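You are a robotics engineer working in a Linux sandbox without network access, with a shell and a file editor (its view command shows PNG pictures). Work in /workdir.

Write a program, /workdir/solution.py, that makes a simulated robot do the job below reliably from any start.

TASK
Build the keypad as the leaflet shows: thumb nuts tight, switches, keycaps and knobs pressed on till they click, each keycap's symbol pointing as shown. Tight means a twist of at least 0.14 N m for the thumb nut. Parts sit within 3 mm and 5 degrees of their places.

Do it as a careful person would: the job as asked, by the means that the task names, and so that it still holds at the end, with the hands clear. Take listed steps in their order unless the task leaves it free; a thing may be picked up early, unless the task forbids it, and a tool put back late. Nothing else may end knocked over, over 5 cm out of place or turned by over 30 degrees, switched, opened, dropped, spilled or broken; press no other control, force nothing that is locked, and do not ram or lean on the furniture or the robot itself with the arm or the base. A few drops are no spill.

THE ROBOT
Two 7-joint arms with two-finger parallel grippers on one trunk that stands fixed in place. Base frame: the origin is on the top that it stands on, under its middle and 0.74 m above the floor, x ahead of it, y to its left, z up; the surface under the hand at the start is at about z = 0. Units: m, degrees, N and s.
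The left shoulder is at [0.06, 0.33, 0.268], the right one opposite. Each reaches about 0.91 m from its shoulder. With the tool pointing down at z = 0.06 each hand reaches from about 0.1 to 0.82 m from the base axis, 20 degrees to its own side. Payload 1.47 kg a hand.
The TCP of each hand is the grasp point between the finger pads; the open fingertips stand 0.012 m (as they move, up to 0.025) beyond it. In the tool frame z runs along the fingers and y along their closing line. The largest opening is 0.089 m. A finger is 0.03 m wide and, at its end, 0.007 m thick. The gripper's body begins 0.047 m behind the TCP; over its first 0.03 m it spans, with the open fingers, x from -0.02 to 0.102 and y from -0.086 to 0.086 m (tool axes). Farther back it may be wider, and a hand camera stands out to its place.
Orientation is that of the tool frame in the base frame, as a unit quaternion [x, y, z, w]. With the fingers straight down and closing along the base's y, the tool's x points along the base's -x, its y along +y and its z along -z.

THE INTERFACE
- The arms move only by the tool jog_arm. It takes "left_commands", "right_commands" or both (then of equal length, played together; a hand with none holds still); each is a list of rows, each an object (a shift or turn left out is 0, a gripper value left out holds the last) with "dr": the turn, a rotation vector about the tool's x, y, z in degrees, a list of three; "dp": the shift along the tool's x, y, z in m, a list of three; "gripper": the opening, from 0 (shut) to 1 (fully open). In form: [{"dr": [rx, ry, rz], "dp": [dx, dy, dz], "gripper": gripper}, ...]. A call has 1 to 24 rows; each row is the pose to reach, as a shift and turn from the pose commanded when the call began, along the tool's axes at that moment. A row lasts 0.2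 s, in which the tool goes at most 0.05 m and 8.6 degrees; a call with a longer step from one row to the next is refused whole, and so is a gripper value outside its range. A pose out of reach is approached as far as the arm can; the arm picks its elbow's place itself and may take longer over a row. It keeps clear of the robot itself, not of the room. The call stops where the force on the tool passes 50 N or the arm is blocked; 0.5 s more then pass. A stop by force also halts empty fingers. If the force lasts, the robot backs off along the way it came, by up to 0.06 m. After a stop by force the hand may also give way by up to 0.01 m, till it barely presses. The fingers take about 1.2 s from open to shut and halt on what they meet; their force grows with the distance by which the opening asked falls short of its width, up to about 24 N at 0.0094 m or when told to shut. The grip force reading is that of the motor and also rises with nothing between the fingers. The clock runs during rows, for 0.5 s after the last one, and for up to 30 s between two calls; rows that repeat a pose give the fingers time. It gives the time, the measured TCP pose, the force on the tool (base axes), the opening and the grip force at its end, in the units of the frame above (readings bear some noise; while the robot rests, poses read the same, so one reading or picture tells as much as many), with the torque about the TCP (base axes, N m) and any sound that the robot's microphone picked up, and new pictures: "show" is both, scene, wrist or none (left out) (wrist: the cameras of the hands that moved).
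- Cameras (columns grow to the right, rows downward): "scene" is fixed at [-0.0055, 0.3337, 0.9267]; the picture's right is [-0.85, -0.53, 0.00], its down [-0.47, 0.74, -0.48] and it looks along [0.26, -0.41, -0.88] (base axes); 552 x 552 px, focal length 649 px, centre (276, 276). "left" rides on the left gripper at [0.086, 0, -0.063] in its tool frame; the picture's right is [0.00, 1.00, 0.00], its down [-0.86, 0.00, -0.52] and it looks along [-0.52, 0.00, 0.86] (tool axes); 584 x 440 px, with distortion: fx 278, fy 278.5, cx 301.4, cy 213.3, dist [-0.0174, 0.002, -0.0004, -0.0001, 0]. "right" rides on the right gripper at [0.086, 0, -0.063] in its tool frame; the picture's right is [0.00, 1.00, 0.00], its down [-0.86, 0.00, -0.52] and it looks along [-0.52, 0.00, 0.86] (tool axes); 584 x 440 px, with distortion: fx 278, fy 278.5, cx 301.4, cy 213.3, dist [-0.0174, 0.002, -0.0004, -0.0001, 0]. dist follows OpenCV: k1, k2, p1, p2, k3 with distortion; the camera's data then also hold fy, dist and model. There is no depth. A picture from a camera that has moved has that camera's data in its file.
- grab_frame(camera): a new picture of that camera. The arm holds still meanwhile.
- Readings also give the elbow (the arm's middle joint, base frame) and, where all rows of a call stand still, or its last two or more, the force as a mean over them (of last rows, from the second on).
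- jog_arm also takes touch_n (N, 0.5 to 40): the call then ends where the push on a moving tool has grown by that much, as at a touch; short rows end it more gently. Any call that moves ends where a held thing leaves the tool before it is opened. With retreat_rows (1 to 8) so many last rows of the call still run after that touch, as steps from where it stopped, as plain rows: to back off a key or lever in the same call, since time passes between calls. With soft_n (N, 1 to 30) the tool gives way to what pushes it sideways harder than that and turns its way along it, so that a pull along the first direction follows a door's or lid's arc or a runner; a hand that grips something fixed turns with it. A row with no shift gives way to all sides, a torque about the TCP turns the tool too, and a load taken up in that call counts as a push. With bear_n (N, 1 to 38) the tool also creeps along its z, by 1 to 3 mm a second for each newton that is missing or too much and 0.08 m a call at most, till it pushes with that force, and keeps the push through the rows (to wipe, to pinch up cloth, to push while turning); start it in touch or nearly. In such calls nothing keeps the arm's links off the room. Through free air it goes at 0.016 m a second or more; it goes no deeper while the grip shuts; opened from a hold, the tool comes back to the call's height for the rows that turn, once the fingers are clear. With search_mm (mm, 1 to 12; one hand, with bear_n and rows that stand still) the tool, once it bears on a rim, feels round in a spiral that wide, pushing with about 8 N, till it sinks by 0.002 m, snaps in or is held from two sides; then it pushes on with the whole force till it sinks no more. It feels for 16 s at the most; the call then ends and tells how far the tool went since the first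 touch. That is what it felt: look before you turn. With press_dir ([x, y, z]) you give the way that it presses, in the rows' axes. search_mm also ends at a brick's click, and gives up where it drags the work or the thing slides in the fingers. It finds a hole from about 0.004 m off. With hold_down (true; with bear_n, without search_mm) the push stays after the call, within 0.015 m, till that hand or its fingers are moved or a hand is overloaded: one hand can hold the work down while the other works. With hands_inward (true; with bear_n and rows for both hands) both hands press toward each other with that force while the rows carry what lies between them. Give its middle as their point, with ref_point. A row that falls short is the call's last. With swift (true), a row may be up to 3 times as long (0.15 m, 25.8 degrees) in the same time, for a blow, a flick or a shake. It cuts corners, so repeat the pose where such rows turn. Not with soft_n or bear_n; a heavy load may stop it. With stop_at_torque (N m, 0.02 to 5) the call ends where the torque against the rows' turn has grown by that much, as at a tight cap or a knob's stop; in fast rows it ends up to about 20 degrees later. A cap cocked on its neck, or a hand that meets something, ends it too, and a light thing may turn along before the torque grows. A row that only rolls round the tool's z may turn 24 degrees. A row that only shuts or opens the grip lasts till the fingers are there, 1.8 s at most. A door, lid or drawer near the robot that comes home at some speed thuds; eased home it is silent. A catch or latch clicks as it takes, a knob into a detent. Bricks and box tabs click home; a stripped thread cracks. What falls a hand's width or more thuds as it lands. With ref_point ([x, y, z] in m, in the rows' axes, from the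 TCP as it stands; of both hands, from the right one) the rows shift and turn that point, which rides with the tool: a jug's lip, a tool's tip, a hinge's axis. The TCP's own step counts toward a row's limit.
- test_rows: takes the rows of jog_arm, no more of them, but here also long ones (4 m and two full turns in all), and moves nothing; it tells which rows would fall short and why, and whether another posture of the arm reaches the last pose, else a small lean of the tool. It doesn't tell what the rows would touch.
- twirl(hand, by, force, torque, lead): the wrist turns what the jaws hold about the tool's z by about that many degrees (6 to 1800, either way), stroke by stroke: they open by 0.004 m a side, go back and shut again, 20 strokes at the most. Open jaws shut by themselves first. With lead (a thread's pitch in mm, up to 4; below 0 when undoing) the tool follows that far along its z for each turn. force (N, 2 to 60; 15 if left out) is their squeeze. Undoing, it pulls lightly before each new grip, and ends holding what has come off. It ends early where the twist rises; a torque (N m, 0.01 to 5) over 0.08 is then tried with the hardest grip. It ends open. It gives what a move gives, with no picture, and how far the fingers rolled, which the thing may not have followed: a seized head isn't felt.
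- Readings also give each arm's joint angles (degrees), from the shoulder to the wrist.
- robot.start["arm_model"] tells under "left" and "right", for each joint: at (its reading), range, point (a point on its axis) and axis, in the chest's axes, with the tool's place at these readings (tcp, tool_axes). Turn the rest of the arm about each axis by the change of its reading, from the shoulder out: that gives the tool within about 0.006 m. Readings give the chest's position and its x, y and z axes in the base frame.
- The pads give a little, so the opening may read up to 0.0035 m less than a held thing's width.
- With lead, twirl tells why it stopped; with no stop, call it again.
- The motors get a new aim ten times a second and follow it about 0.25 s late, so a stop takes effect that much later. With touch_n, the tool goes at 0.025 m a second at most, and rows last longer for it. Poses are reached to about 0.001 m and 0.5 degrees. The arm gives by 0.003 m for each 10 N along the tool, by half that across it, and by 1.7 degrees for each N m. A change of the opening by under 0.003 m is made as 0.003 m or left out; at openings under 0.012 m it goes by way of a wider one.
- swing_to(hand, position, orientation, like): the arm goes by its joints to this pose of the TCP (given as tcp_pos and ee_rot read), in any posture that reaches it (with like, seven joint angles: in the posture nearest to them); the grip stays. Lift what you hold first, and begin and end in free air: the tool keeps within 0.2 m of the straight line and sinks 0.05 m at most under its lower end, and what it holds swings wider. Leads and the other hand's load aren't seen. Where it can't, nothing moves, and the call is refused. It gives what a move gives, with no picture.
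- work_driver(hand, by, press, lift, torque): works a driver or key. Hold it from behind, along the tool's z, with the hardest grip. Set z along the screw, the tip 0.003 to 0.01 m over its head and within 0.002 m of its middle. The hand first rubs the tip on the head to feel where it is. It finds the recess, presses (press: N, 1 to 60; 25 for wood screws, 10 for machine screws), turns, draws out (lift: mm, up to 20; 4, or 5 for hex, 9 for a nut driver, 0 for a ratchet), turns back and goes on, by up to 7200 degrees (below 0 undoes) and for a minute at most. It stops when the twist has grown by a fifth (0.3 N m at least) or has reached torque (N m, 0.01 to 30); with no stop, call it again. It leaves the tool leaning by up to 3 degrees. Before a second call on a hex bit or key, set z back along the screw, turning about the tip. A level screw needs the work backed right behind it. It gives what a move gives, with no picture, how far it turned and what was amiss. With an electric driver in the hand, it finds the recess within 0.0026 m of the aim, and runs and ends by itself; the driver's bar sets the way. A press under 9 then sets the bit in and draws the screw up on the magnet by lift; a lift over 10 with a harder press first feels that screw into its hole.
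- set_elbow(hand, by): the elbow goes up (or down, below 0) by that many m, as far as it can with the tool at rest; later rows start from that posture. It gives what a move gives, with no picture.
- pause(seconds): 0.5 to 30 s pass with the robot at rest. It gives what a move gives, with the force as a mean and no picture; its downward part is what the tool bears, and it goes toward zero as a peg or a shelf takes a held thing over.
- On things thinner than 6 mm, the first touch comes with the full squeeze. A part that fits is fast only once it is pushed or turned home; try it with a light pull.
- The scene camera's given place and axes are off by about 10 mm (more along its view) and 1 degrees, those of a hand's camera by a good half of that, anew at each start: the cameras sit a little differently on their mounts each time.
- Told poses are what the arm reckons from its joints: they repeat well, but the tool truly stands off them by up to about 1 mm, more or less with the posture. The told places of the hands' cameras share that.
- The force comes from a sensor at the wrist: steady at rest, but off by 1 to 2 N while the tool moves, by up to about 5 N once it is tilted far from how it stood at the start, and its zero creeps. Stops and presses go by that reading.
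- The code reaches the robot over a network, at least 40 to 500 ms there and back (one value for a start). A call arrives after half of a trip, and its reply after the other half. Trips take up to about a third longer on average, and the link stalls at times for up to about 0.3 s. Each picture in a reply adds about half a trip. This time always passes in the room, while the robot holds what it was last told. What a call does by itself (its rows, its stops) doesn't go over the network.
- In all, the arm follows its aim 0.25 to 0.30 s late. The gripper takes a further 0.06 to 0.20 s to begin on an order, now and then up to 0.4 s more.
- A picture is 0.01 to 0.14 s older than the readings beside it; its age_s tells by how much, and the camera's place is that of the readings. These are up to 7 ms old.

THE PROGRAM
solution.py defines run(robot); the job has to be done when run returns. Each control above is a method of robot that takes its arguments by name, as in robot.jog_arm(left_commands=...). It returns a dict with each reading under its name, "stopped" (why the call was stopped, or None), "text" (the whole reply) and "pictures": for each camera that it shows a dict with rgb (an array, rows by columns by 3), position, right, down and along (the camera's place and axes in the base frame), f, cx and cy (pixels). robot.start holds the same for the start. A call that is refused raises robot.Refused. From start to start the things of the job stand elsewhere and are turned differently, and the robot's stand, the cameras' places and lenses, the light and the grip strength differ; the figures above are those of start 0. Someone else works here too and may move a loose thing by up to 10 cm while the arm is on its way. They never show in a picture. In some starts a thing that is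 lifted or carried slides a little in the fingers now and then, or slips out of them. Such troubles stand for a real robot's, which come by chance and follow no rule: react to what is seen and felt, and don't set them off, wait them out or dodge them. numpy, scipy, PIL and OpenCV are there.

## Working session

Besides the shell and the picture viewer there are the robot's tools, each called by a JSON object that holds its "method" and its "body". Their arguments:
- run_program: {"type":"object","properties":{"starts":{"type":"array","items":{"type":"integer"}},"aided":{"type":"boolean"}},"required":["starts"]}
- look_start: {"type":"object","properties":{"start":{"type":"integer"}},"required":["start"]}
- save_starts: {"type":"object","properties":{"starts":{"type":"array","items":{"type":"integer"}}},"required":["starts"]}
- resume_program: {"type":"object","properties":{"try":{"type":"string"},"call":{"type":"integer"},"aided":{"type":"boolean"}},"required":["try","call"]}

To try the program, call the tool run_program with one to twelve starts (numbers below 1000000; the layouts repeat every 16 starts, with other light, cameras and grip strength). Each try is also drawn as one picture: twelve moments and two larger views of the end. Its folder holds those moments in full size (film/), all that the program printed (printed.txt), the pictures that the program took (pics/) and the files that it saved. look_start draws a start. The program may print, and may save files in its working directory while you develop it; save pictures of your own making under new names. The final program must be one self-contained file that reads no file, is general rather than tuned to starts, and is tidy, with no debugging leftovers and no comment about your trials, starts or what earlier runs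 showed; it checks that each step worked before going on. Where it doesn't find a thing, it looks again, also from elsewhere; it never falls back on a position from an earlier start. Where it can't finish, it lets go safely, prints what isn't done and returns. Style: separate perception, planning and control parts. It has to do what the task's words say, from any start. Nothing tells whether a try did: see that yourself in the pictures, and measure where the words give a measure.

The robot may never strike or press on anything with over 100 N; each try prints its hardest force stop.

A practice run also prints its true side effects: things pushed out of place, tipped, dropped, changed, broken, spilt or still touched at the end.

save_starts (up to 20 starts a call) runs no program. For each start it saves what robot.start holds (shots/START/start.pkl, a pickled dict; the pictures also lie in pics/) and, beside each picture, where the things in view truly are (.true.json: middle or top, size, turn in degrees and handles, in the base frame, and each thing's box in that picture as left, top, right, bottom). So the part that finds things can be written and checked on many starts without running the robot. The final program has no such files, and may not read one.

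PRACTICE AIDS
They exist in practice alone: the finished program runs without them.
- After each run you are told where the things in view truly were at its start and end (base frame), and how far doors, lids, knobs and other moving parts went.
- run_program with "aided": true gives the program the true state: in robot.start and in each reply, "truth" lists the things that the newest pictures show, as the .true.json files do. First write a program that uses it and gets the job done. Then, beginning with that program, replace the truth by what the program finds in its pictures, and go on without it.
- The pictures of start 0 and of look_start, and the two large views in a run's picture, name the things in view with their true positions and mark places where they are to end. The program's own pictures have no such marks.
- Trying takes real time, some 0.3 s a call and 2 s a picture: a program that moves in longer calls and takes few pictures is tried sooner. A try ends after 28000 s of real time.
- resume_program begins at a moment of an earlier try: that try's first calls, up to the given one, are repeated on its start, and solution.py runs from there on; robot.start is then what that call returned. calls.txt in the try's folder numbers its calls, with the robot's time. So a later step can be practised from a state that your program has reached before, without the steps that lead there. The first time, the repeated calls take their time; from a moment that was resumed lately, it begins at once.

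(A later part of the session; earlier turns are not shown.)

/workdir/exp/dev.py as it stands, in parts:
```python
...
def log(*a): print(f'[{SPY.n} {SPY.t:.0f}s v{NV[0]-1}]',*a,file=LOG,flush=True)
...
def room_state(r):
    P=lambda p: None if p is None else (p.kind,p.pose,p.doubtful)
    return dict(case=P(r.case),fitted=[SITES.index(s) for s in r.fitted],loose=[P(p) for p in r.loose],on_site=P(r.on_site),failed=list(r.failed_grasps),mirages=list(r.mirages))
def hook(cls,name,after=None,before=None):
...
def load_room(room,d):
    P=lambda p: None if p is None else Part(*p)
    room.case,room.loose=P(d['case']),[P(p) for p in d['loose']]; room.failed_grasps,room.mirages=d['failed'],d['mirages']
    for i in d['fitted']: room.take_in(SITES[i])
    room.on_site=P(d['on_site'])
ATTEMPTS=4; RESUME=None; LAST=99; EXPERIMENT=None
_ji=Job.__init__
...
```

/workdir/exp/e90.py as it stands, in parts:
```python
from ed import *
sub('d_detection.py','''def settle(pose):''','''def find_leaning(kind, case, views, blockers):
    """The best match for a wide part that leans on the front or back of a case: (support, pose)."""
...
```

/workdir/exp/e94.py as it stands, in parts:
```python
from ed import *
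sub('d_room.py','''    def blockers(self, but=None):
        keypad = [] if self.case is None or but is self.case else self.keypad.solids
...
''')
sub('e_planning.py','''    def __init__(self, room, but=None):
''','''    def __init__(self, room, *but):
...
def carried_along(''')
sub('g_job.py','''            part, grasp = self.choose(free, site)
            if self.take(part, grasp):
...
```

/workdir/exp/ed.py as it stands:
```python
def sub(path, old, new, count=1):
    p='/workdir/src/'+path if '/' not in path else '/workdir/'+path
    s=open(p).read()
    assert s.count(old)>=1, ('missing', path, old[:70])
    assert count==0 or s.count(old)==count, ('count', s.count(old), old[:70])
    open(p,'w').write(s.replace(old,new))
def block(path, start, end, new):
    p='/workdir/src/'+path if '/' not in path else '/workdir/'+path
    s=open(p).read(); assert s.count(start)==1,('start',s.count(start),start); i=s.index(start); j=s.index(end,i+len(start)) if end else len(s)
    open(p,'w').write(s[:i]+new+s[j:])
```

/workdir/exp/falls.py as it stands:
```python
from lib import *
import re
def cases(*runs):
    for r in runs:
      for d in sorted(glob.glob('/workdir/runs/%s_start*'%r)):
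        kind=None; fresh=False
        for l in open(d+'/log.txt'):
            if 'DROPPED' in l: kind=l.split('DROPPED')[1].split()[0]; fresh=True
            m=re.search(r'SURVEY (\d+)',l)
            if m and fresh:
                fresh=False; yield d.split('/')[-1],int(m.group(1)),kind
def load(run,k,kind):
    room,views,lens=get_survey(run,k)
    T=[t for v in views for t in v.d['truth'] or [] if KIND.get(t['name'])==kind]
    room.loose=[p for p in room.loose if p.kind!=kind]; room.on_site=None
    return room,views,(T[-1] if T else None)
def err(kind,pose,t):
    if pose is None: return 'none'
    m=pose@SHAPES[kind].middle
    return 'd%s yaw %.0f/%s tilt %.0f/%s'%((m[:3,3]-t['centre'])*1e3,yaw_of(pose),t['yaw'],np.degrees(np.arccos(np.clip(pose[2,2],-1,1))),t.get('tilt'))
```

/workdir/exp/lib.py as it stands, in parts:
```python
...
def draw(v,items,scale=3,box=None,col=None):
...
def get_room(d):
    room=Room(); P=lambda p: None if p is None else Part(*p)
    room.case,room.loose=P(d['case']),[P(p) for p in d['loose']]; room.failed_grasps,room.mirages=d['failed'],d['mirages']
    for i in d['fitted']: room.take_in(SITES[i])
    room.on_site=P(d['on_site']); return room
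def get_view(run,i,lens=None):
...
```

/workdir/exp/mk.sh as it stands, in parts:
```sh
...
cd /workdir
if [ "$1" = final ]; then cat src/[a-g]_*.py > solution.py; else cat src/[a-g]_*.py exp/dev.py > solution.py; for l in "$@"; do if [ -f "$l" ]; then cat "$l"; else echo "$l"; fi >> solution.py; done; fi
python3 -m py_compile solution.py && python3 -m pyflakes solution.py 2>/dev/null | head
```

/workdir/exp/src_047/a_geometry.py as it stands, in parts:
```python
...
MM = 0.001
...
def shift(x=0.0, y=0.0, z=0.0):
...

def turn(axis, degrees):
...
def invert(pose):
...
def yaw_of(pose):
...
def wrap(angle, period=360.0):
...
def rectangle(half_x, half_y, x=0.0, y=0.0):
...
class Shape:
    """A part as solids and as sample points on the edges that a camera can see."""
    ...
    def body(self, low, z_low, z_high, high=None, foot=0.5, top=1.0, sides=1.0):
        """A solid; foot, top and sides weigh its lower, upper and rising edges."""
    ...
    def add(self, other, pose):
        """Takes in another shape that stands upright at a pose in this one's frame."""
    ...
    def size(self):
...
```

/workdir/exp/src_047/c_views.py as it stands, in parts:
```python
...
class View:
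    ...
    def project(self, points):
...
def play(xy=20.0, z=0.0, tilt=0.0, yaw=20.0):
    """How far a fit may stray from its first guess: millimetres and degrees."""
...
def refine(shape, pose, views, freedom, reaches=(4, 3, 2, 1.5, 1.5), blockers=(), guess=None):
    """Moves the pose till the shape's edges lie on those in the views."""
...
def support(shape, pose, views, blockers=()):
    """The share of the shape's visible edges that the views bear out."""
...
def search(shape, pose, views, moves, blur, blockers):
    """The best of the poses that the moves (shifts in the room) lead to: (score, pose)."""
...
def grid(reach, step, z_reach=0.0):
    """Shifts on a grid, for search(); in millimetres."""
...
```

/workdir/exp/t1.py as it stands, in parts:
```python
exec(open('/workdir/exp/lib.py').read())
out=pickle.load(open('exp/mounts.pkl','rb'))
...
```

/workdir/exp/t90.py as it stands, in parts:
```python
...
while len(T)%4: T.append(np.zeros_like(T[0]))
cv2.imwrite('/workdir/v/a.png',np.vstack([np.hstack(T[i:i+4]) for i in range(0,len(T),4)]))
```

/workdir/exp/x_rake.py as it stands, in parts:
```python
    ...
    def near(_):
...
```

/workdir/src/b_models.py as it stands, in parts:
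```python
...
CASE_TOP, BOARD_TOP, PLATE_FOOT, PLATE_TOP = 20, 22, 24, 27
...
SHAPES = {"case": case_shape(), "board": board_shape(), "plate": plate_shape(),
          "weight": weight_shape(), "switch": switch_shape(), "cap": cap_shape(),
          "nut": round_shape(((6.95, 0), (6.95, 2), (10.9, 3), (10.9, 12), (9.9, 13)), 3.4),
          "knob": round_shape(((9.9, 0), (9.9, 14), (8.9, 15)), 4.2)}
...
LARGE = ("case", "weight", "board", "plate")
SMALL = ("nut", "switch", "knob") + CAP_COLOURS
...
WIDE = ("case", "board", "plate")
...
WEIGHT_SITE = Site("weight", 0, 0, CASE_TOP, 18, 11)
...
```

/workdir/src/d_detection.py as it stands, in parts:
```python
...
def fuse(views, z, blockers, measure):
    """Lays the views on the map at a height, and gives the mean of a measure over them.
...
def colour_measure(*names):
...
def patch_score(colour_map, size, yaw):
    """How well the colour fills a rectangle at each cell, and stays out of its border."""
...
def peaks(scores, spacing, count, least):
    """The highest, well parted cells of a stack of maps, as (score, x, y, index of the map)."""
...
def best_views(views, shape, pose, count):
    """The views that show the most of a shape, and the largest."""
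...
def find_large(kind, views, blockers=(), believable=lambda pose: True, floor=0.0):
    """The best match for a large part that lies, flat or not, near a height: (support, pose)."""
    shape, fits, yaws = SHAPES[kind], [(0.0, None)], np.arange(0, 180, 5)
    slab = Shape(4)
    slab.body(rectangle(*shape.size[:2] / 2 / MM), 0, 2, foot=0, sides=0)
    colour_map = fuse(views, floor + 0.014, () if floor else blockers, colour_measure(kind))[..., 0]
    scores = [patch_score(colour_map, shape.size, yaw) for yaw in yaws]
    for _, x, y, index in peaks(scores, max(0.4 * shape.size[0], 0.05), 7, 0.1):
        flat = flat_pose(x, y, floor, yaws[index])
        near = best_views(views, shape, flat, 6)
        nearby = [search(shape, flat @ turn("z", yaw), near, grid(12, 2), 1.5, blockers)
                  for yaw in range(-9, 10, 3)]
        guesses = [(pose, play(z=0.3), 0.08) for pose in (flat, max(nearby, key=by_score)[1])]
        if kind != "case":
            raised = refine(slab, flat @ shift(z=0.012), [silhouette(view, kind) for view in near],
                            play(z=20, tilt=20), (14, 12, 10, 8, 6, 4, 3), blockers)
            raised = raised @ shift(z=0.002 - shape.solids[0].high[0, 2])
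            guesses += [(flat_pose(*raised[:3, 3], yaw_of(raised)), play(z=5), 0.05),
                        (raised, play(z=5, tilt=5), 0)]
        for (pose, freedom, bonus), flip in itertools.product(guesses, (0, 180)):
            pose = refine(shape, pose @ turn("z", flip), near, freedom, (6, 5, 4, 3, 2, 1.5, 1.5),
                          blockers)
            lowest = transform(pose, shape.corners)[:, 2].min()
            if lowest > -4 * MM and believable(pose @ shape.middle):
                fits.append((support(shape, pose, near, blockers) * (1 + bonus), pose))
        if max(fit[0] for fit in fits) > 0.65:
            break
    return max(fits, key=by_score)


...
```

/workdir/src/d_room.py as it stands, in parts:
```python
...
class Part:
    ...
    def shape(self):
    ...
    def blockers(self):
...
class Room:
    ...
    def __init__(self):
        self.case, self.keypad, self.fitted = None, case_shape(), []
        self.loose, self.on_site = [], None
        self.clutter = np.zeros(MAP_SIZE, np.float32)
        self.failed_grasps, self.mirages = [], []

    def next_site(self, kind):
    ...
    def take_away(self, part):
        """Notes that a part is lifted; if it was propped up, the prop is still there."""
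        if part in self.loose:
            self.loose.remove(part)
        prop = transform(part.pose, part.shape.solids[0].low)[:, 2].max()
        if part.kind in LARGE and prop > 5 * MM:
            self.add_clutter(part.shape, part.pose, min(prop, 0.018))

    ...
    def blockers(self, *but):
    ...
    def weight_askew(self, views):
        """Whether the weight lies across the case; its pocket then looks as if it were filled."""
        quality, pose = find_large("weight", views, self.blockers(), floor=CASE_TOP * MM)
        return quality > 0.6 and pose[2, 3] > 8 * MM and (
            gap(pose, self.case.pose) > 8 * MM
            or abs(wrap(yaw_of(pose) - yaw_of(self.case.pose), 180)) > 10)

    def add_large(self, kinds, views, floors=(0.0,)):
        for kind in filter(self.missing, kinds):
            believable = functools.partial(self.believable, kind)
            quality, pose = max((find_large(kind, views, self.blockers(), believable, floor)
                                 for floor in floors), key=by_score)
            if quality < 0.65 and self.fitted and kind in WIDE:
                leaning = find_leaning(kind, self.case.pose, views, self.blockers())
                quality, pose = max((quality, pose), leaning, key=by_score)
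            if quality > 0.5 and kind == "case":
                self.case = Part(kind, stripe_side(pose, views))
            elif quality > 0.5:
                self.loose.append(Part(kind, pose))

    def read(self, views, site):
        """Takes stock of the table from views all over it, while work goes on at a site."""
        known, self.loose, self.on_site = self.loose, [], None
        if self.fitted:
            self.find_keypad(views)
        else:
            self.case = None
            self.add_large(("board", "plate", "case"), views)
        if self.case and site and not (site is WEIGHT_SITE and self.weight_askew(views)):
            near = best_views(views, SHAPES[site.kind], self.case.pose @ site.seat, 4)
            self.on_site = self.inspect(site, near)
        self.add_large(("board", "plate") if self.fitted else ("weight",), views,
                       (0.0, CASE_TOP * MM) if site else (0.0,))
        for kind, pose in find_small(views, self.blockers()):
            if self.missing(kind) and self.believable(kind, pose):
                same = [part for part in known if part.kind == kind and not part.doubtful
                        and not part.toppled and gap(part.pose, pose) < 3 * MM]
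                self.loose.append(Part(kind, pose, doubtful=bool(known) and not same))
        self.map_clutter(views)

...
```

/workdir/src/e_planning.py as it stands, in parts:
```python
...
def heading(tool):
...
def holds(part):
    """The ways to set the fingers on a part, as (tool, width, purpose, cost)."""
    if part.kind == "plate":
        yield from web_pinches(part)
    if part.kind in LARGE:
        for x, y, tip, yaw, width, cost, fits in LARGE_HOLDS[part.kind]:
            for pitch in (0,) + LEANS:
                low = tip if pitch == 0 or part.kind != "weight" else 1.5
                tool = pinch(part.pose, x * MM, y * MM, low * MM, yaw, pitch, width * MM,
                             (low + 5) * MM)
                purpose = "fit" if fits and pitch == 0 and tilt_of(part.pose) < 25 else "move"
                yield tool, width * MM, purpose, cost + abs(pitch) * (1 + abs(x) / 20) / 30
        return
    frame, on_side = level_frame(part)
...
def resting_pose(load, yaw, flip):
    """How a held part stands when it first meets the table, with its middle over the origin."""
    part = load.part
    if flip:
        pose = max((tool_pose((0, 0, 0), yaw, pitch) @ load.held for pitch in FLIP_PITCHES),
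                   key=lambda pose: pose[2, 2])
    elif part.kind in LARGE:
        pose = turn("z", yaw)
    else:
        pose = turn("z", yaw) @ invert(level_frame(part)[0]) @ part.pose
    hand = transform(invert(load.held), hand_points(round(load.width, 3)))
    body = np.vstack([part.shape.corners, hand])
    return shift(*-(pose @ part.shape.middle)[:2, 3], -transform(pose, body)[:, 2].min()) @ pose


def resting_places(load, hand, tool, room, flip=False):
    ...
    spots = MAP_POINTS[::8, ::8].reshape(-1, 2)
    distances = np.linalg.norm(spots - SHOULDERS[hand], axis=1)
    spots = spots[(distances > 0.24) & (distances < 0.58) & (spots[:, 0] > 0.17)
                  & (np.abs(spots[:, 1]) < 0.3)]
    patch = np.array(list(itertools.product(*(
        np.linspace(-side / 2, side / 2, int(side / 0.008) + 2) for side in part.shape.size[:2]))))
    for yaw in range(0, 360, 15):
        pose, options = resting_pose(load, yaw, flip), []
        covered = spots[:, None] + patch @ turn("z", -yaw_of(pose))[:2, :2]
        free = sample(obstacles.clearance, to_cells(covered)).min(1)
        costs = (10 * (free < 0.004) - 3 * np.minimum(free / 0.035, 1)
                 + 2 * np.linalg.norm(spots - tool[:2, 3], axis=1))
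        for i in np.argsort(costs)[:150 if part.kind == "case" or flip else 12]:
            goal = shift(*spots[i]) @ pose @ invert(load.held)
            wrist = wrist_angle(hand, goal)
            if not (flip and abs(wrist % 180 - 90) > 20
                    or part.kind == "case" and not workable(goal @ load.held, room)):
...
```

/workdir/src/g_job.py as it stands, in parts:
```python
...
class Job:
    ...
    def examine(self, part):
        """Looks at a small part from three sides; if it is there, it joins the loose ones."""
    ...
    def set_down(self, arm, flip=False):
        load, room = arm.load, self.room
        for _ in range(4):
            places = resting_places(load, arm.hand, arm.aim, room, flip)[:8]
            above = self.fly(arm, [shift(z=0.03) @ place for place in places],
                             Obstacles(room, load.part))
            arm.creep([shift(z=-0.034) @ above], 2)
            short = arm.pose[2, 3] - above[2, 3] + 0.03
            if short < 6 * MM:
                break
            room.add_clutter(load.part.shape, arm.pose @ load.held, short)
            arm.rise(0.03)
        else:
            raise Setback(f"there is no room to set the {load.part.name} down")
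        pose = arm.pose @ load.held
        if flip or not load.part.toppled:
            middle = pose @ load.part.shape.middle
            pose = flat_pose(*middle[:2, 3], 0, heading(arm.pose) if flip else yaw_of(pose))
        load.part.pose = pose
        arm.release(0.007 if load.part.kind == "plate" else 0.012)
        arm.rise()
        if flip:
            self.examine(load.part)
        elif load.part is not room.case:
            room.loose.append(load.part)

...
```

{"method": "run_program", "body": {"starts": [72,77,79,80,83], "aided": true}}

```text
start 72: the program ran to its end; ended at 1061 s after 696 calls; force stops 0; side effects: none; picture: runs/055_start72/film.png
truly, at the start (base frame, m): keypad case middle [0.252, -0.016, 0.017], turned -96.0 degrees; brass weight middle [0.203, 0.194, 0.005], turned -82.0 degrees; circuit board middle [0.435, -0.078, 0.027], turned -90.0 degrees; switch plate middle [0.435, -0.154, 0.016], turned -90.0 degrees; thumb nut middle [0.426, -0.285, 0.007], turned 24.0 degrees; thumb nut middle [0.363, -0.265, 0.007], turned -94.0 degrees; key switch middle [0.27, -0.167, 0.008], turned 120.0 degrees; key switch middle [0.4, 0.197, 0.008], turned -76.0 degrees; key switch middle [0.361, 0.211, 0.008], turned -135.0 degrees; key switch middle [0.183, -0.096, 0.008], turned 25.0 degrees; key switch middle [0.251, 0.304, 0.008], turned -80.0 degrees; key switch middle [0.145, -0.07, 0.008], turned 79.0 degrees; red keycap middle [0.324, -0.183, 0.006], turned -104.0 degrees; green keycap middle [0.275, -0.316, 0.006], turned -119.0 degrees; yellow keycap middle [0.256, -0.228, 0.006], turned -159.0 degrees; white keycap middle [0.113, -0.236, 0.006], turned 153.0 degrees
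truly, at the end (base frame, m): keypad case middle [0.252, -0.016, 0.017], turned -95.0 degrees; brass weight middle [0.252, -0.015, 0.015], turned 84.0 degrees; circuit board middle [0.435, -0.078, 0.027], turned -90.0 degrees; switch plate middle [0.435, -0.154, 0.016], turned -90.0 degrees; thumb nut middle [0.426, -0.285, 0.007], turned 24.0 degrees; thumb nut middle [0.363, -0.265, 0.007], turned -94.0 degrees; key switch middle [0.27, -0.167, 0.008], turned 120.0 degrees; key switch middle [0.4, 0.197, 0.008], turned -76.0 degrees; key switch middle [0.361, 0.211, 0.008], turned -135.0 degrees; key switch middle [0.183, -0.096, 0.008], turned 25.0 degrees; key switch middle [0.251, 0.304, 0.008], turned -80.0 degrees; key switch middle [0.145, -0.07, 0.008], turned 79.0 degrees; red keycap middle [0.324, -0.183, 0.006], turned -104.0 degrees; green keycap middle [0.275, -0.316, 0.006], turned -119.0 degrees; yellow keycap middle [0.256, -0.228, 0.006], turned -159.0 degrees; white keycap middle [0.113, -0.236, 0.006], turned 153.0 degrees
Trying again, as the weight slipped out of the fingers.
Trying again, as the weight slipped out of the fingers.
Trying again, as the weight isn't where it was.
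The keypad is built.

start 77: the program ran to its end; ended at 793 s after 501 calls; force stops 0; side effects: none; picture: runs/055_start77/film.png
truly, at the start (base frame, m): keypad case middle [0.245, 0.01, 0.017], turned -90.0 degrees; brass weight middle [0.098, 0.111, 0.005], turned -47.0 degrees; circuit board middle [0.336, 0.095, 0.018], turned 69.0 degrees; switch plate middle [0.386, -0.106, 0.016], turned -90.0 degrees; thumb nut middle [0.282, -0.138, 0.007], turned -29.0 degrees; thumb nut middle [0.157, -0.094, 0.007], turned -163.0 degrees; key switch middle [0.008, 0.089, 0.008], turned -106.0 degrees; key switch middle [0.103, -0.047, 0.008], turned -128.0 degrees; key switch middle [0.265, 0.203, 0.008], turned 69.0 degrees; key switch middle [0.15, 0.182, 0.008], turned -117.0 degrees; key switch middle [0.174, 0.126, 0.008], turned 130.0 degrees; red keycap middle [0.164, 0.055, 0.006], turned -165.0 degrees; green keycap middle [0.122, -0.265, 0.006], turned 29.0 degrees; yellow keycap middle [0.309, 0.028, 0.006], turned -154.0 degrees; white keycap middle [0.47, -0.23, 0.006], turned 26.0 degrees; blue keycap middle [0.263, 0.15, 0.006], turned 55.0 degrees
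truly, at the end (base frame, m): keypad case middle [0.245, 0.01, 0.017], turned -90.0 degrees; brass weight middle [0.246, 0.01, 0.015], turned -90.0 degrees; circuit board middle [0.337, 0.094, 0.019], turned 69.0 degrees; switch plate middle [0.386, -0.106, 0.016], turned -90.0 degrees; thumb nut middle [0.282, -0.138, 0.007], turned -29.0 degrees; thumb nut middle [0.157, -0.094, 0.007], turned -163.0 degrees; key switch middle [0.008, 0.089, 0.008], turned -106.0 degrees; key switch middle [0.103, -0.047, 0.008], turned -128.0 degrees; key switch middle [0.265, 0.203, 0.008], turned 69.0 degrees; key switch middle [0.072, 0.019, 0.008], turned -157.0 degrees; key switch middle [0.15, 0.182, 0.008], turned -117.0 degrees; key switch middle [0.174, 0.126, 0.008], turned 130.0 degrees; red keycap middle [0.164, 0.055, 0.006], turned -165.0 degrees; green keycap middle [0.122, -0.265, 0.006], turned 29.0 degrees; white keycap middle [0.47, -0.23, 0.006], turned 26.0 degrees; blue keycap middle [0.263, 0.15, 0.006], turned 55.0 degrees
The keypad is built.

start 79: the program ran to its end; ended at 1238 s after 750 calls; force stops 0; side effects: none; picture: runs/055_start79/film.png
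truly, at the start (base frame, m): keypad case middle [0.295, 0.06, 0.017], turned -90.0 degrees; brass weight middle [0.295, 0.214, 0.005], turned -88.0 degrees; circuit board middle [0.415, -0.165, 0.018], turned -47.0 degrees; switch plate middle [0.452, -0.037, 0.016], turned -92.0 degrees; thumb nut middle [0.247, -0.123, 0.007], turned -59.0 degrees; thumb nut middle [0.374, 0.12, 0.007], turned -174.0 degrees; key switch middle [0.431, 0.375, 0.008], turned -113.0 degrees; key switch middle [0.377, 0.034, 0.008], turned 178.0 degrees; key switch middle [0.203, 0.109, 0.008], turned 21.0 degrees; key switch middle [0.119, 0.133, 0.008], turned -43.0 degrees; key switch middle [0.201, 0.318, 0.008], turned 11.0 degrees; key switch middle [0.146, 0.264, 0.008], turned -77.0 degrees; red keycap middle [0.238, 0.164, 0.006], turned 11.0 degrees; green keycap middle [0.266, -0.233, 0.006], turned 103.0 degrees; yellow keycap middle [0.302, -0.179, 0.006], turned 48.0 degrees; white keycap middle [0.162, -0.16, 0.006], turned -88.0 degrees
truly, at the end (base frame, m): keypad case middle [0.295, 0.06, 0.017], turned -90.0 degrees; brass weight middle [0.284, 0.113, 0.033], turned -78.0 degrees; circuit board middle [0.529, -0.286, 0.01], turned -135.0 degrees; switch plate middle [0.312, 0.29, 0.002], turned -150.0 degrees; thumb nut middle [0.247, -0.123, 0.007], turned -59.0 degrees; thumb nut middle [0.373, 0.125, 0.007], turned 177.0 degrees; key switch middle [0.431, 0.375, 0.008], turned -113.0 degrees; key switch middle [0.377, 0.034, 0.008], turned 178.0 degrees; key switch middle [0.203, 0.109, 0.008], turned 21.0 degrees; key switch middle [0.119, 0.133, 0.008], turned -43.0 degrees; key switch middle [0.201, 0.318, 0.008], turned 11.0 degrees; key switch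 middle [0.146, 0.264, 0.008], turned -77.0 degrees; red keycap middle [0.238, 0.164, 0.006], turned 11.0 degrees; green keycap middle [0.266, -0.233, 0.006], turned 103.0 degrees; yellow keycap middle [0.302, -0.179, 0.006], turned 48.0 degrees; white keycap middle [0.162, -0.16, 0.006], turned -88.0 degrees
Trying again, as something is in the way of the fingers at the weight.
Trying again, as no weight is in sight.
Trying again, as no weight is in sight.
Trying again, as no weight is in sight.
Trying again, as no weight is in sight.
Not done: last

start 80: the program ran to its end; ended at 805 s after 538 calls; force stops 0; side effects: none; picture: runs/055_start80/film.png
truly, at the start (base frame, m): keypad case middle [0.28, -0.07, 0.017], turned -84.0 degrees; brass weight middle [0.102, 0.217, 0.005], turned -28.0 degrees; circuit board middle [0.422, -0.161, 0.027], turned 80.0 degrees; switch plate middle [0.44, -0.163, 0.016], turned -89.0 degrees; thumb nut middle [0.362, -0.013, 0.007], turned 139.0 degrees; thumb nut middle [0.197, -0.23, 0.007], turned 1.0 degrees; key switch middle [0.369, 0.049, 0.008], turned -96.0 degrees; key switch middle [0.151, -0.056, 0.008], turned 3.0 degrees; key switch middle [0.375, 0.257, 0.008], turned -97.0 degrees; key switch middle [0.196, -0.059, 0.008], turned -4.0 degrees; key switch middle [0.207, 0.239, 0.008], turned -131.0 degrees; key switch middle [0.232, 0.101, 0.008], turned 145.0 degrees; red keycap middle [0.374, -0.082, 0.006], turned 68.0 degrees; green keycap middle [0.104, -0.261, 0.006], turned 126.0 degrees; yellow keycap middle [0.286, -0.209, 0.006], turned 85.0 degrees; white keycap middle [0.369, -0.3, 0.006], turned 14.0 degrees
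truly, at the end (base frame, m): keypad case middle [0.281, -0.07, 0.017], turned -84.0 degrees; brass weight middle [0.281, -0.07, 0.015], turned -84.0 degrees; circuit board middle [0.422, -0.161, 0.027], turned 80.0 degrees; switch plate middle [0.44, -0.163, 0.016], turned -89.0 degrees; thumb nut middle [0.362, -0.013, 0.007], turned 139.0 degrees; thumb nut middle [0.197, -0.23, 0.007], turned 1.0 degrees; key switch middle [0.369, 0.049, 0.008], turned -96.0 degrees; key switch middle [0.143, -0.056, 0.008], turned -6.0 degrees; key switch middle [0.375, 0.257, 0.008], turned -97.0 degrees; key switch middle [0.17, -0.055, 0.008], turned 68.0 degrees; key switch middle [0.207, 0.239, 0.008], turned -131.0 degrees; key switch middle [0.232, 0.101, 0.008], turned 145.0 degrees; red keycap middle [0.374, -0.082, 0.006], turned 68.0 degrees; green keycap middle [0.104, -0.261, 0.006], turned 126.0 degrees; yellow keycap middle [0.286, -0.209, 0.006], turned 85.0 degrees; white keycap middle [0.369, -0.3, 0.006], turned 14.0 degrees
The keypad is built.

start 83: the program ran to its end; ended at 891 s after 588 calls; force stops 0; side effects: none; picture: runs/055_start83/film.png
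truly, at the start (base frame, m): keypad case middle [0.328, -0.062, 0.017], turned -83.0 degrees; brass weight middle [0.363, 0.132, 0.005], turned -98.0 degrees; circuit board middle [0.162, -0.097, 0.02], turned 121.0 degrees; switch plate middle [0.435, -0.155, 0.016], turned -90.0 degrees; thumb nut middle [0.176, 0.088, 0.007], turned -139.0 degrees; key switch middle [0.497, 0.09, 0.008], turned 96.0 degrees; key switch middle [0.242, 0.159, 0.008], turned 134.0 degrees; key switch middle [0.353, 0.233, 0.008], turned 104.0 degrees; key switch middle [0.242, 0.059, 0.008], turned 127.0 degrees; key switch middle [0.294, 0.093, 0.008], turned -44.0 degrees; key switch middle [0.247, 0.206, 0.008], turned -115.0 degrees; red keycap middle [0.356, -0.303, 0.006], turned -161.0 degrees; green keycap middle [0.217, -0.062, 0.006], turned -112.0 degrees; yellow keycap middle [0.358, -0.347, 0.006], turned -4.0 degrees; white keycap middle [0.276, -0.269, 0.006], turned 81.0 degrees; purple keycap middle [0.324, -0.204, 0.006], turned -115.0 degrees
truly, at the end (base frame, m): keypad case middle [0.327, -0.062, 0.017], turned -82.0 degrees; brass weight middle [0.327, -0.061, 0.015], turned -83.0 degrees; circuit board middle [0.162, -0.097, 0.02], turned 121.0 degrees; switch plate middle [0.435, -0.155, 0.016], turned -90.0 degrees; thumb nut middle [0.176, 0.088, 0.007], turned -139.0 degrees; thumb nut middle [0.033, -0.12, 0.007], turned -38.0 degrees; key switch middle [0.497, 0.09, 0.008], turned 96.0 degrees; key switch middle [0.242, 0.159, 0.008], turned 134.0 degrees; key switch middle [0.242, 0.059, 0.008], turned 127.0 degrees; key switch middle [0.294, 0.093, 0.008], turned -44.0 degrees; key switch middle [0.247, 0.206, 0.008], turned -115.0 degrees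; red keycap middle [0.356, -0.303, 0.006], turned -161.0 degrees; green keycap middle [0.217, -0.062, 0.006], turned -112.0 degrees; yellow keycap middle [0.358, -0.347, 0.006], turned -4.0 degrees; white keycap middle [0.276, -0.269, 0.006], turned 81.0 degrees; purple keycap middle [0.324, -0.204, 0.006], turned -115.0 degrees
Trying again, as the weight slipped out of the fingers.
The keypad is built.
```

```bash
cd /workdir && grep -h "DROPPED\|RECOVERED\|CHOOSE\|SETBACK\|WAS ON" runs/055_start79/log.txt | sed -e 's/array//g' | cut -c1-160 | tail -14; cd exp; cat > t97.py <<'E'
from falls import *
run,k,kind=list(c for c in cases('055') if '79' in c[0])[-1]
room,views,t=load(run,k,kind); print(t); B=room.blockers(); shape=SHAPES[kind]; yaws=np.arange(0,180,5)
for floor in (0,0.02):
    cm=fuse(views,floor+0.014,() if floor else B,colour_measure(kind))[...,0]
    P=peaks([patch_score(cm,shape.size,y) for y in yaws],0.05,4,0.03)
    q,pose=find_large(kind,views,B,floor=floor)
    print('   floor',floor,[(round(float(s),2),round(1e3*(x-t['centre'][0])),round(1e3*(y-t['centre'][1])),round(wrap(yaws[i]-t['yaw'],180))) for s,x,y,i in P],'q %.2f'%q,err(kind,pose,t))
c=shift(*t['centre']); T=[]
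for v in best_views(views,shape,c,6):
    u=v.project(np.array(t['centre'])); T.append(cv2.resize(cv2.getRectSubPix(v.rgb[:,:,::-1].copy(),(160,160),tuple(map(float,u))),None,fx=1.6,fy=1.6))
cv2.imwrite('/workdir/v/a.png',np.hstack(T))
E
python3 t97.py
```

```text
[328 529s v86] DROPPED weight [-46.  10.  60. -48.] [(([-45.49,   8.28,  24.03]), -136.0, 0)]
[393 638s v105] CHOOSE weight [304.52 104.62  21.61  44.2 ] right move cost 4.7 head -136 wrist 164 tilt 0 open 40 spin 0 span 0.424
[410 668s v108] CHOOSE weight [ 517.19 -296.75    0.      0.23] right fit cost 0.1 head -180 wrist 176 tilt 0 open 40 spin 180 span 0.382
[420 680s v111] RECOVERED weight
[425 687s v112] DROPPED weight [  6. -34.  66.  22.] [(([ 33.61, -73.91,   4.15]), -117.0, 180)]
[490 794s v131] CHOOSE weight [ 222.57   24.96    0.78 -117.19] left fit cost 0.0 head 63 wrist 125 tilt 0 open 40 spin 0 span 0.270
[500 807s v134] RECOVERED weight
[505 812s v135] DROPPED weight [-56.   3.  44.  12.] [(([-53.51, -11.07,  32.94]), -78.0, 90)]
[558 902s v151] CHOOSE board [ 416.95 -162.69    9.02  -46.34] right move cost 4.5 head -46 wrist 295 tilt 18 open 52 spin 0 span 0.260
[574 932s v154] SETBACK no weight is in sight
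[628 1021s v170] CHOOSE plate [452.81 -36.93  13.9  -92.3 ] left move cost 3.9 head -92 wrist 311 tilt 1 open 72 spin 0 span 0.456
[643 1048s v173] SETBACK no weight is in sight
[695 1111s v189] SETBACK no weight is in sight
[748 1202s v205] SETBACK no weight is in sight
{'name': 'brass weight', 'centre': [0.284, 0.113, 0.033], 'size': [0.08, 0.026, 0.009], 'yaw': -78.0, 'tilt': 90, 'foot_top_z': [0.02, 0.046]}
   floor 0 [(0.1, 211, 54, -7), (0.09, 294, -75, -12), (0.09, 210, 103, -12), (0.09, 37, 264, -57)] q 0.36 d[207.89  57.59 -28.7 ] yaw 90/-78.0 tilt 0/90
   floor 0.02 [(0.28, 0, 1, -7), (0.13, 85, -8, -12), (0.11, -32, -231, -12), (0.1, 193, 78, -12)] q 0.41 d[ 3.15  0.44 -0.44] yaw 102/-78.0 tilt 64/90
```

View /workdir/v/a.png

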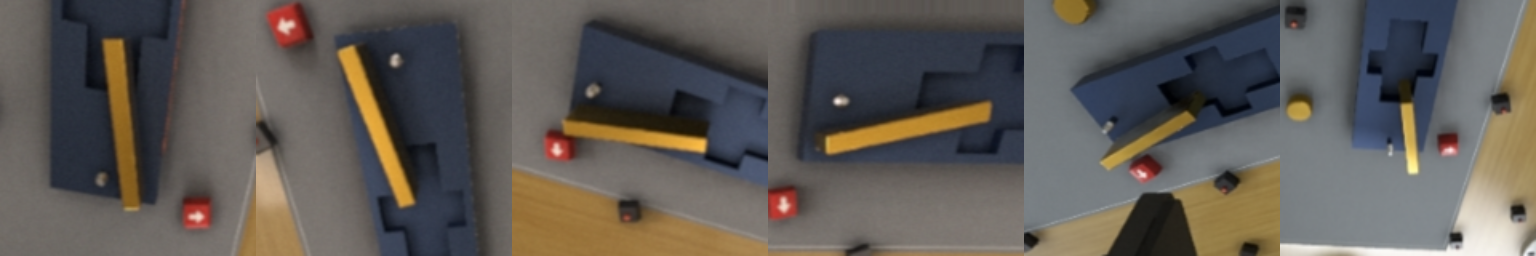

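```bash
cd /workdir/exp && cat > e95.py <<'E'
from ed import *
sub('d_detection.py','''                        (raised, play(z=5, tilt=5), 0)]
''','''                        (raised, play(z=5, tilt=5), 0)]
        if kind == "weight":
            on_edge = flat @ shift(z=shape.size[1] / 2) @ turn("x", 90) @ invert(shape.middle)
            guesses.append((max((search(shape, on_edge @ turn("y", yaw), near, grid(12, 2), 1.5,
                                        blockers) for yaw in range(-12, 13, 3)), key=by_score)[1],
                            play(z=1, tilt=1), -0.1))
''')
sub('e_planning.py','''    if part.kind in LARGE:
        for x, y, tip''','''    if part.kind in WIDE or part.kind == "weight" and not part.toppled:
        for x, y, tip''')
sub('g_job.py','heading(arm.pose) if flip else yaw_of(pose))','yaw_of(pose))')
sub('g_job.py','''        if flip:
            self.examine(load.part)''','''        if flip and load.part.kind in SMALL:
            self.examine(load.part)''')
E
python3 e95.py; python3 t97.py | tail -2; grep -n "STEP" ../runs/055_start79/log.txt; sed -n '/^def find_large/,/^def find_leaning/p' ../src/d_detection.py
```

```text
   floor 0 [(0.1, 211, 54, -7), (0.09, 294, -75, -12), (0.09, 210, 103, -12), (0.09, 37, 264, -57)] q 0.38 d[215.86  57.21 -20.94] yaw 89/-78.0 tilt 92/90
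   floor 0.02 [(0.28, 0, 1, -7), (0.13, 85, -8, -12), (0.11, -32, -231, -12), (0.1, 193, 78, -12)] q 0.47 d[-0.72 -0.24 -0.67] yaw -79/-78.0 tilt 92/90
1:[0 0s v-1] STEP 0 place_case None call 0
3:[52 60s v15] STEP 1 drop ('weight', 0, 0) call 52
12:[71 117s v19] STEP 2 drop ('weight', 0, 0) call 71
34:[170 276s v45] STEP 3 drop ('weight', 0, 0) call 170
64:[328 529s v86] STEP 4 drop ('weight', 0, 0) call 328
84:[425 687s v112] STEP 5 drop ('weight', 0, 0) call 425
97:[505 812s v135] STEP 6 lay_in ('weight', 0, 0) call 505
def find_large(kind, views, blockers=(), believable=lambda pose: True, floor=0.0):
    """The best match for a large part that lies, flat or not, near a height: (support, pose)."""
    shape, fits, yaws = SHAPES[kind], [(0.0, None)], np.arange(0, 180, 5)
    slab = Shape(4)
    slab.body(rectangle(*shape.size[:2] / 2 / MM), 0, 2, foot=0, sides=0)
    colour_map = fuse(views, floor + 0.014, () if floor else blockers, colour_measure(kind))[..., 0]
    scores = [patch_score(colour_map, shape.size, yaw) for yaw in yaws]
    for _, x, y, index in peaks(scores, max(0.4 * shape.size[0], 0.05), 7, 0.1):
        flat = flat_pose(x, y, floor, yaws[index])
        near = best_views(views, shape, flat, 6)
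        nearby = [search(shape, flat @ turn("z", yaw), near, grid(12, 2), 1.5, blockers)
                  for yaw in range(-9, 10, 3)]
        guesses = [(pose, play(z=0.3), 0.08) for pose in (flat, max(nearby, key=by_score)[1])]
        if kind != "case":
            raised = refine(slab, flat @ shift(z=0.012), [silhouette(view, kind) for view in near],
                            play(z=20, tilt=20), (14, 12, 10, 8, 6, 4, 3), blockers)
            raised = raised @ shift(z=0.002 - shape.solids[0].high[0, 2])
            guesses += [(flat_pose(*raised[:3, 3], yaw_of(raised)), play(z=5), 0.05),
                        (raised, play(z=5, tilt=5), 0)]
        if kind == "weight":
            on_edge = flat @ shift(z=shape.size[1] / 2) @ turn("x", 90) @ invert(shape.middle)
            guesses.append((max((search(shape, on_edge @ turn("y", yaw), near, grid(12, 2), 1.5,
                                        blockers) for yaw in range(-12, 13, 3)), key=by_score)[1],
                            play(z=1, tilt=1), -0.1))
        for (pose, freedom, bonus), flip in itertools.product(guesses, (0, 180)):
            pose = refine(shape, pose @ turn("z", flip), near, freedom, (6, 5, 4, 3, 2, 1.5, 1.5),
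                          blockers)
            lowest = transform(pose, shape.corners)[:, 2].min()
            if lowest > -4 * MM and believable(pose @ shape.middle):
                fits.append((support(shape, pose, near, blockers) * (1 + bonus), pose))
        if max(fit[0] for fit in fits) > 0.65:
            break
    return max(fits, key=by_score)


def find_leaning(kind, case, views, blockers):
```

```bash
cd /workdir/exp && cat > t98.py <<'E'
from falls import *
run,k,kind=list(c for c in cases('055') if '79' in c[0])[-1]
room,views,t=load(run,k,kind); B=room.blockers(); shape=SHAPES[kind]
q,pose=find_large(kind,views,B,floor=0.02); near=best_views(views,shape,pose,6)
print([round(support(shape,pose,[v],B),2) for v in near])
p2=refine(shape,pose,near,play(z=3,tilt=5),(3,2,1.5,1.5),B); print(support(shape,p2,near,B),err(kind,p2,t))
cv2.imwrite('/workdir/v/a.png',np.hstack([draw(v,[(shape,pose)],3,(380,380)) for v in near[:4]]))
E
python3 t98.py
```

```text
[np.float64(0.39), np.float64(0.65), np.float64(0.38), np.float64(0.88), np.float64(0.5), np.float64(0.34)]
0.5250499031969362 d[-1.01 -0.31 -0.75] yaw -78/-78.0 tilt 93/90
```

View /workdir/v/a.png

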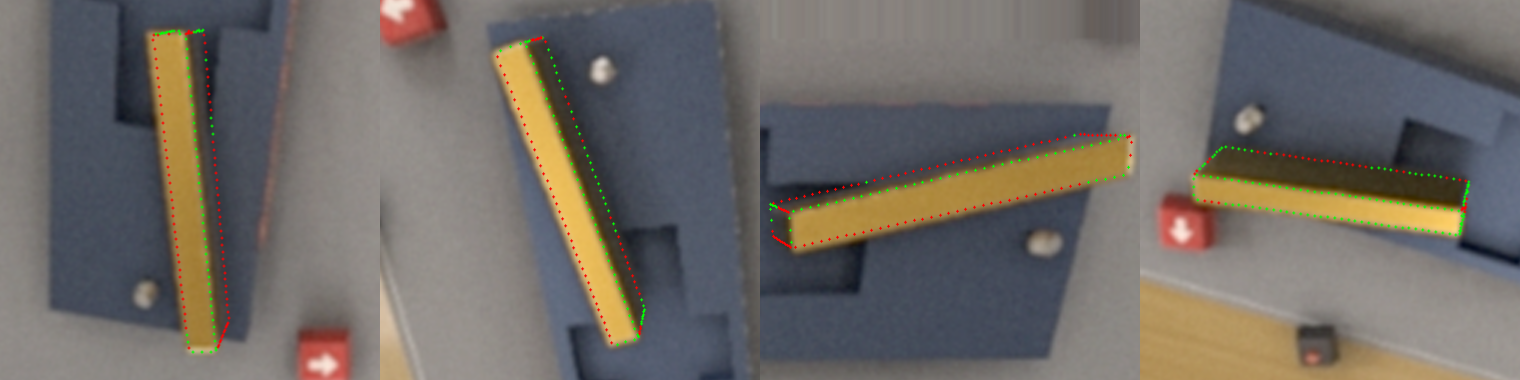

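```bash
cd /workdir/exp && cat > t99.py <<'E'
from falls import *
def mk(a,b):
    s=Shape(2); s.body(rectangle(39.9,12.95),a,b); return s
M={ab:mk(*ab) for ab in ((0.5,8.3),(0,8.3),(-0.3,8.3),(-0.5,8.3),(0,8.7))}
R={ab:[] for ab in M}
for d in sorted(glob.glob('/workdir/runs/05[2-5]_start*'))[:19]:
    I=[int(re.search(r' v(\d+)\]',l).group(1)) for l in open(d+'/log.txt') if 'closer weight True' in l and 'tilt 0' in l and re.search(r' z -?0\.\d',l)][:2]
    if len(I)<2: continue
    V=[get_view(d.split('/')[-1],i) for i in I]; P=[p for p in V[1].room.loose if p.kind=='weight']
    if not P: continue
    for ab,s in M.items():
        p=refine(s,P[0].pose,V,play(5,0.05,0,5),(4,3,2,1.5,1.5)); R[ab].append((support(s,p,V),*((invert(P[0].pose)@p)[:2,3]*1e3)))
b=np.array(R[0.5,8.3])
for ab in M: r=np.array(R[ab]); print(ab,len(r),r[:,0].mean().round(3),np.abs(r[:,1:]-b[:,1:]).max(0))
run,k,kind=list(c for c in cases('055') if '79' in c[0])[-1]
room,views,t=load(run,k,kind); B=room.blockers()
for ab,s in M.items():
    SHAPES['weight']=s; print(ab,['%.2f'%find_large(kind,views,B,floor=f)[0] for f in (0,0.02)])
E
python3 t99.py
```

```text
(0.5, 8.3) 19 0.787 [0. 0.]
(0, 8.3) 19 0.785 [0.39 0.01]
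(-0.3, 8.3) 19 0.78 [0.75 0.02]
(-0.5, 8.3) 19 0.775 [0.87 0.02]
(0, 8.7) 19 0.766 [0.67 0.05]
(0.5, 8.3) ['0.38', '0.47']
(0, 8.3) ['0.37', '0.58']
(-0.3, 8.3) ['0.36', '0.63']
(-0.5, 8.3) ['0.35', '0.65']
(0, 8.7) ['0.36', '0.64']
```

```bash
cd /workdir/exp && cat > e96.py <<'E'
from ed import *
block('d_detection.py','''        if kind == "weight":
            on_edge''','''        for (pose, freedom, bonus), flip''','''        if kind == "weight" and handled:
            on_edge = flat @ shift(z=shape.size[1] / 2) @ turn("x", 90) @ invert(shape.middle)
            nearby = [search(shape, on_edge @ turn("y", yaw), near, grid(12, 2), 1.5, blockers)
                      for yaw in range(-12, 13, 3)]
            guesses.append((max(nearby, key=by_score)[1], play(z=1, tilt=1), 0.1))
''')
sub('d_detection.py','''floor=0.0):
    """The best match for a large part that lies, flat or not, near a height: (support, pose)."""
''','''floor=0.0, handled=False):
    """The best match for a large part that lies, flat or not, near a height: (support, pose).

    A weight that has been handled may also have fallen onto its edge.
    """
''')
sub('d_room.py','''        self.failed_grasps, self.mirages = [], []
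''','''        self.failed_grasps, self.mirages, self.handled = [], [], set()
''')
sub('d_room.py','''        if part in self.loose:
            self.loose.remove(part)
''','''        self.handled.add(part.kind)
        if part in self.loose:
            self.loose.remove(part)
''')
sub('d_room.py','''            quality, pose = max((find_large(kind, views, self.blockers(), believable, floor)
                                 for floor in floors), key=by_score)
            if quality < 0.65 and self.fitted and kind in WIDE:
''','''            handled = kind in self.handled
            quality, pose = max((find_large(kind, views, self.blockers(), believable, floor,
                                            handled) for floor in floors), key=by_score)
            if quality < 0.65 and handled and self.fitted:
''')
sub('d_room.py','''        quality, pose = find_large("weight", views, self.blockers(), floor=CASE_TOP * MM)
        return quality > 0.6 and''','''        quality, pose = find_large("weight", views, self.blockers(), floor=CASE_TOP * MM,
                                   handled=True)
        return quality > 0.55 and''')
sub('d_room.py','''site is WEIGHT_SITE and self.weight_askew(views)''','''site is WEIGHT_SITE and self.weight_askew(views)''')
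sub('exp/dev.py',"failed=list(r.failed_grasps),","handled=set(r.handled),failed=list(r.failed_grasps),")
sub('exp/dev.py',"    room.on_site=P(d['on_site'])\n","    room.on_site=P(d['on_site']); room.handled=d.get('handled',{'weight'})\n")
sub('exp/lib.py',"room.on_site=P(d['on_site']); return room","room.on_site=P(d['on_site']); room.handled=d.get('handled',set(LARGE)); return room")
E
python3 e96.py; cd ..; mkdir -p runs/tmp55; cp runs/055_start79/step06.pkl runs/tmp55/step01.pkl; exp/mk.sh "RESUME=('tmp55',1)" LAST=1; sed -n '/def weight_askew/,/def map_clutter/p' src/d_room.py
```

```text
    def weight_askew(self, views):
        """Whether the weight lies across the case; its pocket then looks as if it were filled."""
        quality, pose = find_large("weight", views, self.blockers(), floor=CASE_TOP * MM,
                                   handled=True)
        return quality > 0.55 and pose[2, 3] > 8 * MM and (
            gap(pose, self.case.pose) > 8 * MM
            or abs(wrap(yaw_of(pose) - yaw_of(self.case.pose), 180)) > 10)

    def add_large(self, kinds, views, floors=(0.0,)):
        for kind in filter(self.missing, kinds):
            believable = functools.partial(self.believable, kind)
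            handled = kind in self.handled
            quality, pose = max((find_large(kind, views, self.blockers(), believable, floor,
                                            handled) for floor in floors), key=by_score)
            if quality < 0.65 and handled and self.fitted:
                leaning = find_leaning(kind, self.case.pose, views, self.blockers())
                quality, pose = max((quality, pose), leaning, key=by_score)
            if quality > 0.5 and kind == "case":
                self.case = Part(kind, stripe_side(pose, views))
            elif quality > 0.5:
                self.loose.append(Part(kind, pose))

    def read(self, views, site):
        """Takes stock of the table from views all over it, while work goes on at a site."""
        known, self.loose, self.on_site = self.loose, [], None
        if self.fitted:
            self.find_keypad(views)
        else:
            self.case = None
            self.add_large(("board", "plate", "case"), views)
        if self.case and site and not (site is WEIGHT_SITE and self.weight_askew(views)):
            near = best_views(views, SHAPES[site.kind], self.case.pose @ site.seat, 4)
            self.on_site = self.inspect(site, near)
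        self.add_large(("board", "plate") if self.fitted else ("weight",), views,
                       (0.0, CASE_TOP * MM) if site else (0.0,))
        for kind, pose in find_small(views, self.blockers()):
            if self.missing(kind) and self.believable(kind, pose):
                same = [part for part in known if part.kind == kind and not part.doubtful
                        and not part.toppled and gap(part.pose, pose) < 3 * MM]
                self.loose.append(Part(kind, pose, doubtful=bool(known) and not same))
        self.map_clutter(views)

    def map_clutter(self, views):
```

{"method": "resume_program", "body": {"try": "055_start79", "call": 505, "aided": true}}

```text
start 79: the program ran to its end; ended at 1115 s after 180 calls; force stops 0; side effects: dif black1 tipped; dif black1 was pushed out of place; dif leaflet was pushed out of place; picture: runs/056_start79/film.png
truly, at the start (base frame, m): keypad case middle [0.295, 0.06, 0.017], turned -90.0 degrees; brass weight middle [0.295, 0.214, 0.005], turned -88.0 degrees; circuit board middle [0.415, -0.165, 0.018], turned -47.0 degrees; switch plate middle [0.452, -0.037, 0.016], turned -92.0 degrees; thumb nut middle [0.247, -0.123, 0.007], turned -59.0 degrees; thumb nut middle [0.374, 0.12, 0.007], turned -174.0 degrees; key switch middle [0.431, 0.375, 0.008], turned -113.0 degrees; key switch middle [0.377, 0.034, 0.008], turned 178.0 degrees; key switch middle [0.203, 0.109, 0.008], turned 21.0 degrees; key switch middle [0.119, 0.133, 0.008], turned -43.0 degrees; key switch middle [0.201, 0.318, 0.008], turned 11.0 degrees; key switch middle [0.146, 0.264, 0.008], turned -77.0 degrees; red keycap middle [0.238, 0.164, 0.006], turned 11.0 degrees; green keycap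 middle [0.266, -0.233, 0.006], turned 103.0 degrees; yellow keycap middle [0.302, -0.179, 0.006], turned 48.0 degrees; white keycap middle [0.162, -0.16, 0.006], turned -88.0 degrees
truly, at the end (base frame, m): keypad case middle [0.296, 0.059, 0.017], turned -90.0 degrees; brass weight middle [0.296, 0.059, 0.015], turned 91.0 degrees; switch plate middle [0.452, -0.037, 0.016], turned -92.0 degrees; thumb nut middle [0.373, 0.125, 0.007], turned 177.0 degrees; key switch middle [0.431, 0.375, 0.008], turned -113.0 degrees; key switch middle [0.377, 0.034, 0.008], turned 178.0 degrees; key switch middle [0.203, 0.109, 0.008], turned 21.0 degrees; key switch middle [0.119, 0.133, 0.008], turned -43.0 degrees; key switch middle [0.201, 0.318, 0.008], turned 11.0 degrees; key switch middle [0.146, 0.264, 0.008], turned -77.0 degrees; red keycap middle [0.238, 0.164, 0.006], turned 11.0 degrees; white keycap middle [0.162, -0.16, 0.006], turned -88.0 degrees; purple keycap middle [0.383, -0.017, 0.006], turned -114.0 degrees; dial knob middle [0.155, -0.001, 0.008], turned 5.0 degrees; dial knob middle [0.167, -0.072, 0.008], turned -84.0 degrees; teal block middle [0.362, -0.464, 0.043], turned -90.0 degrees
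Trying again, as the arm was stopped on its way.
Trying again, as the arm was stopped on its way.
The keypad is built.
```

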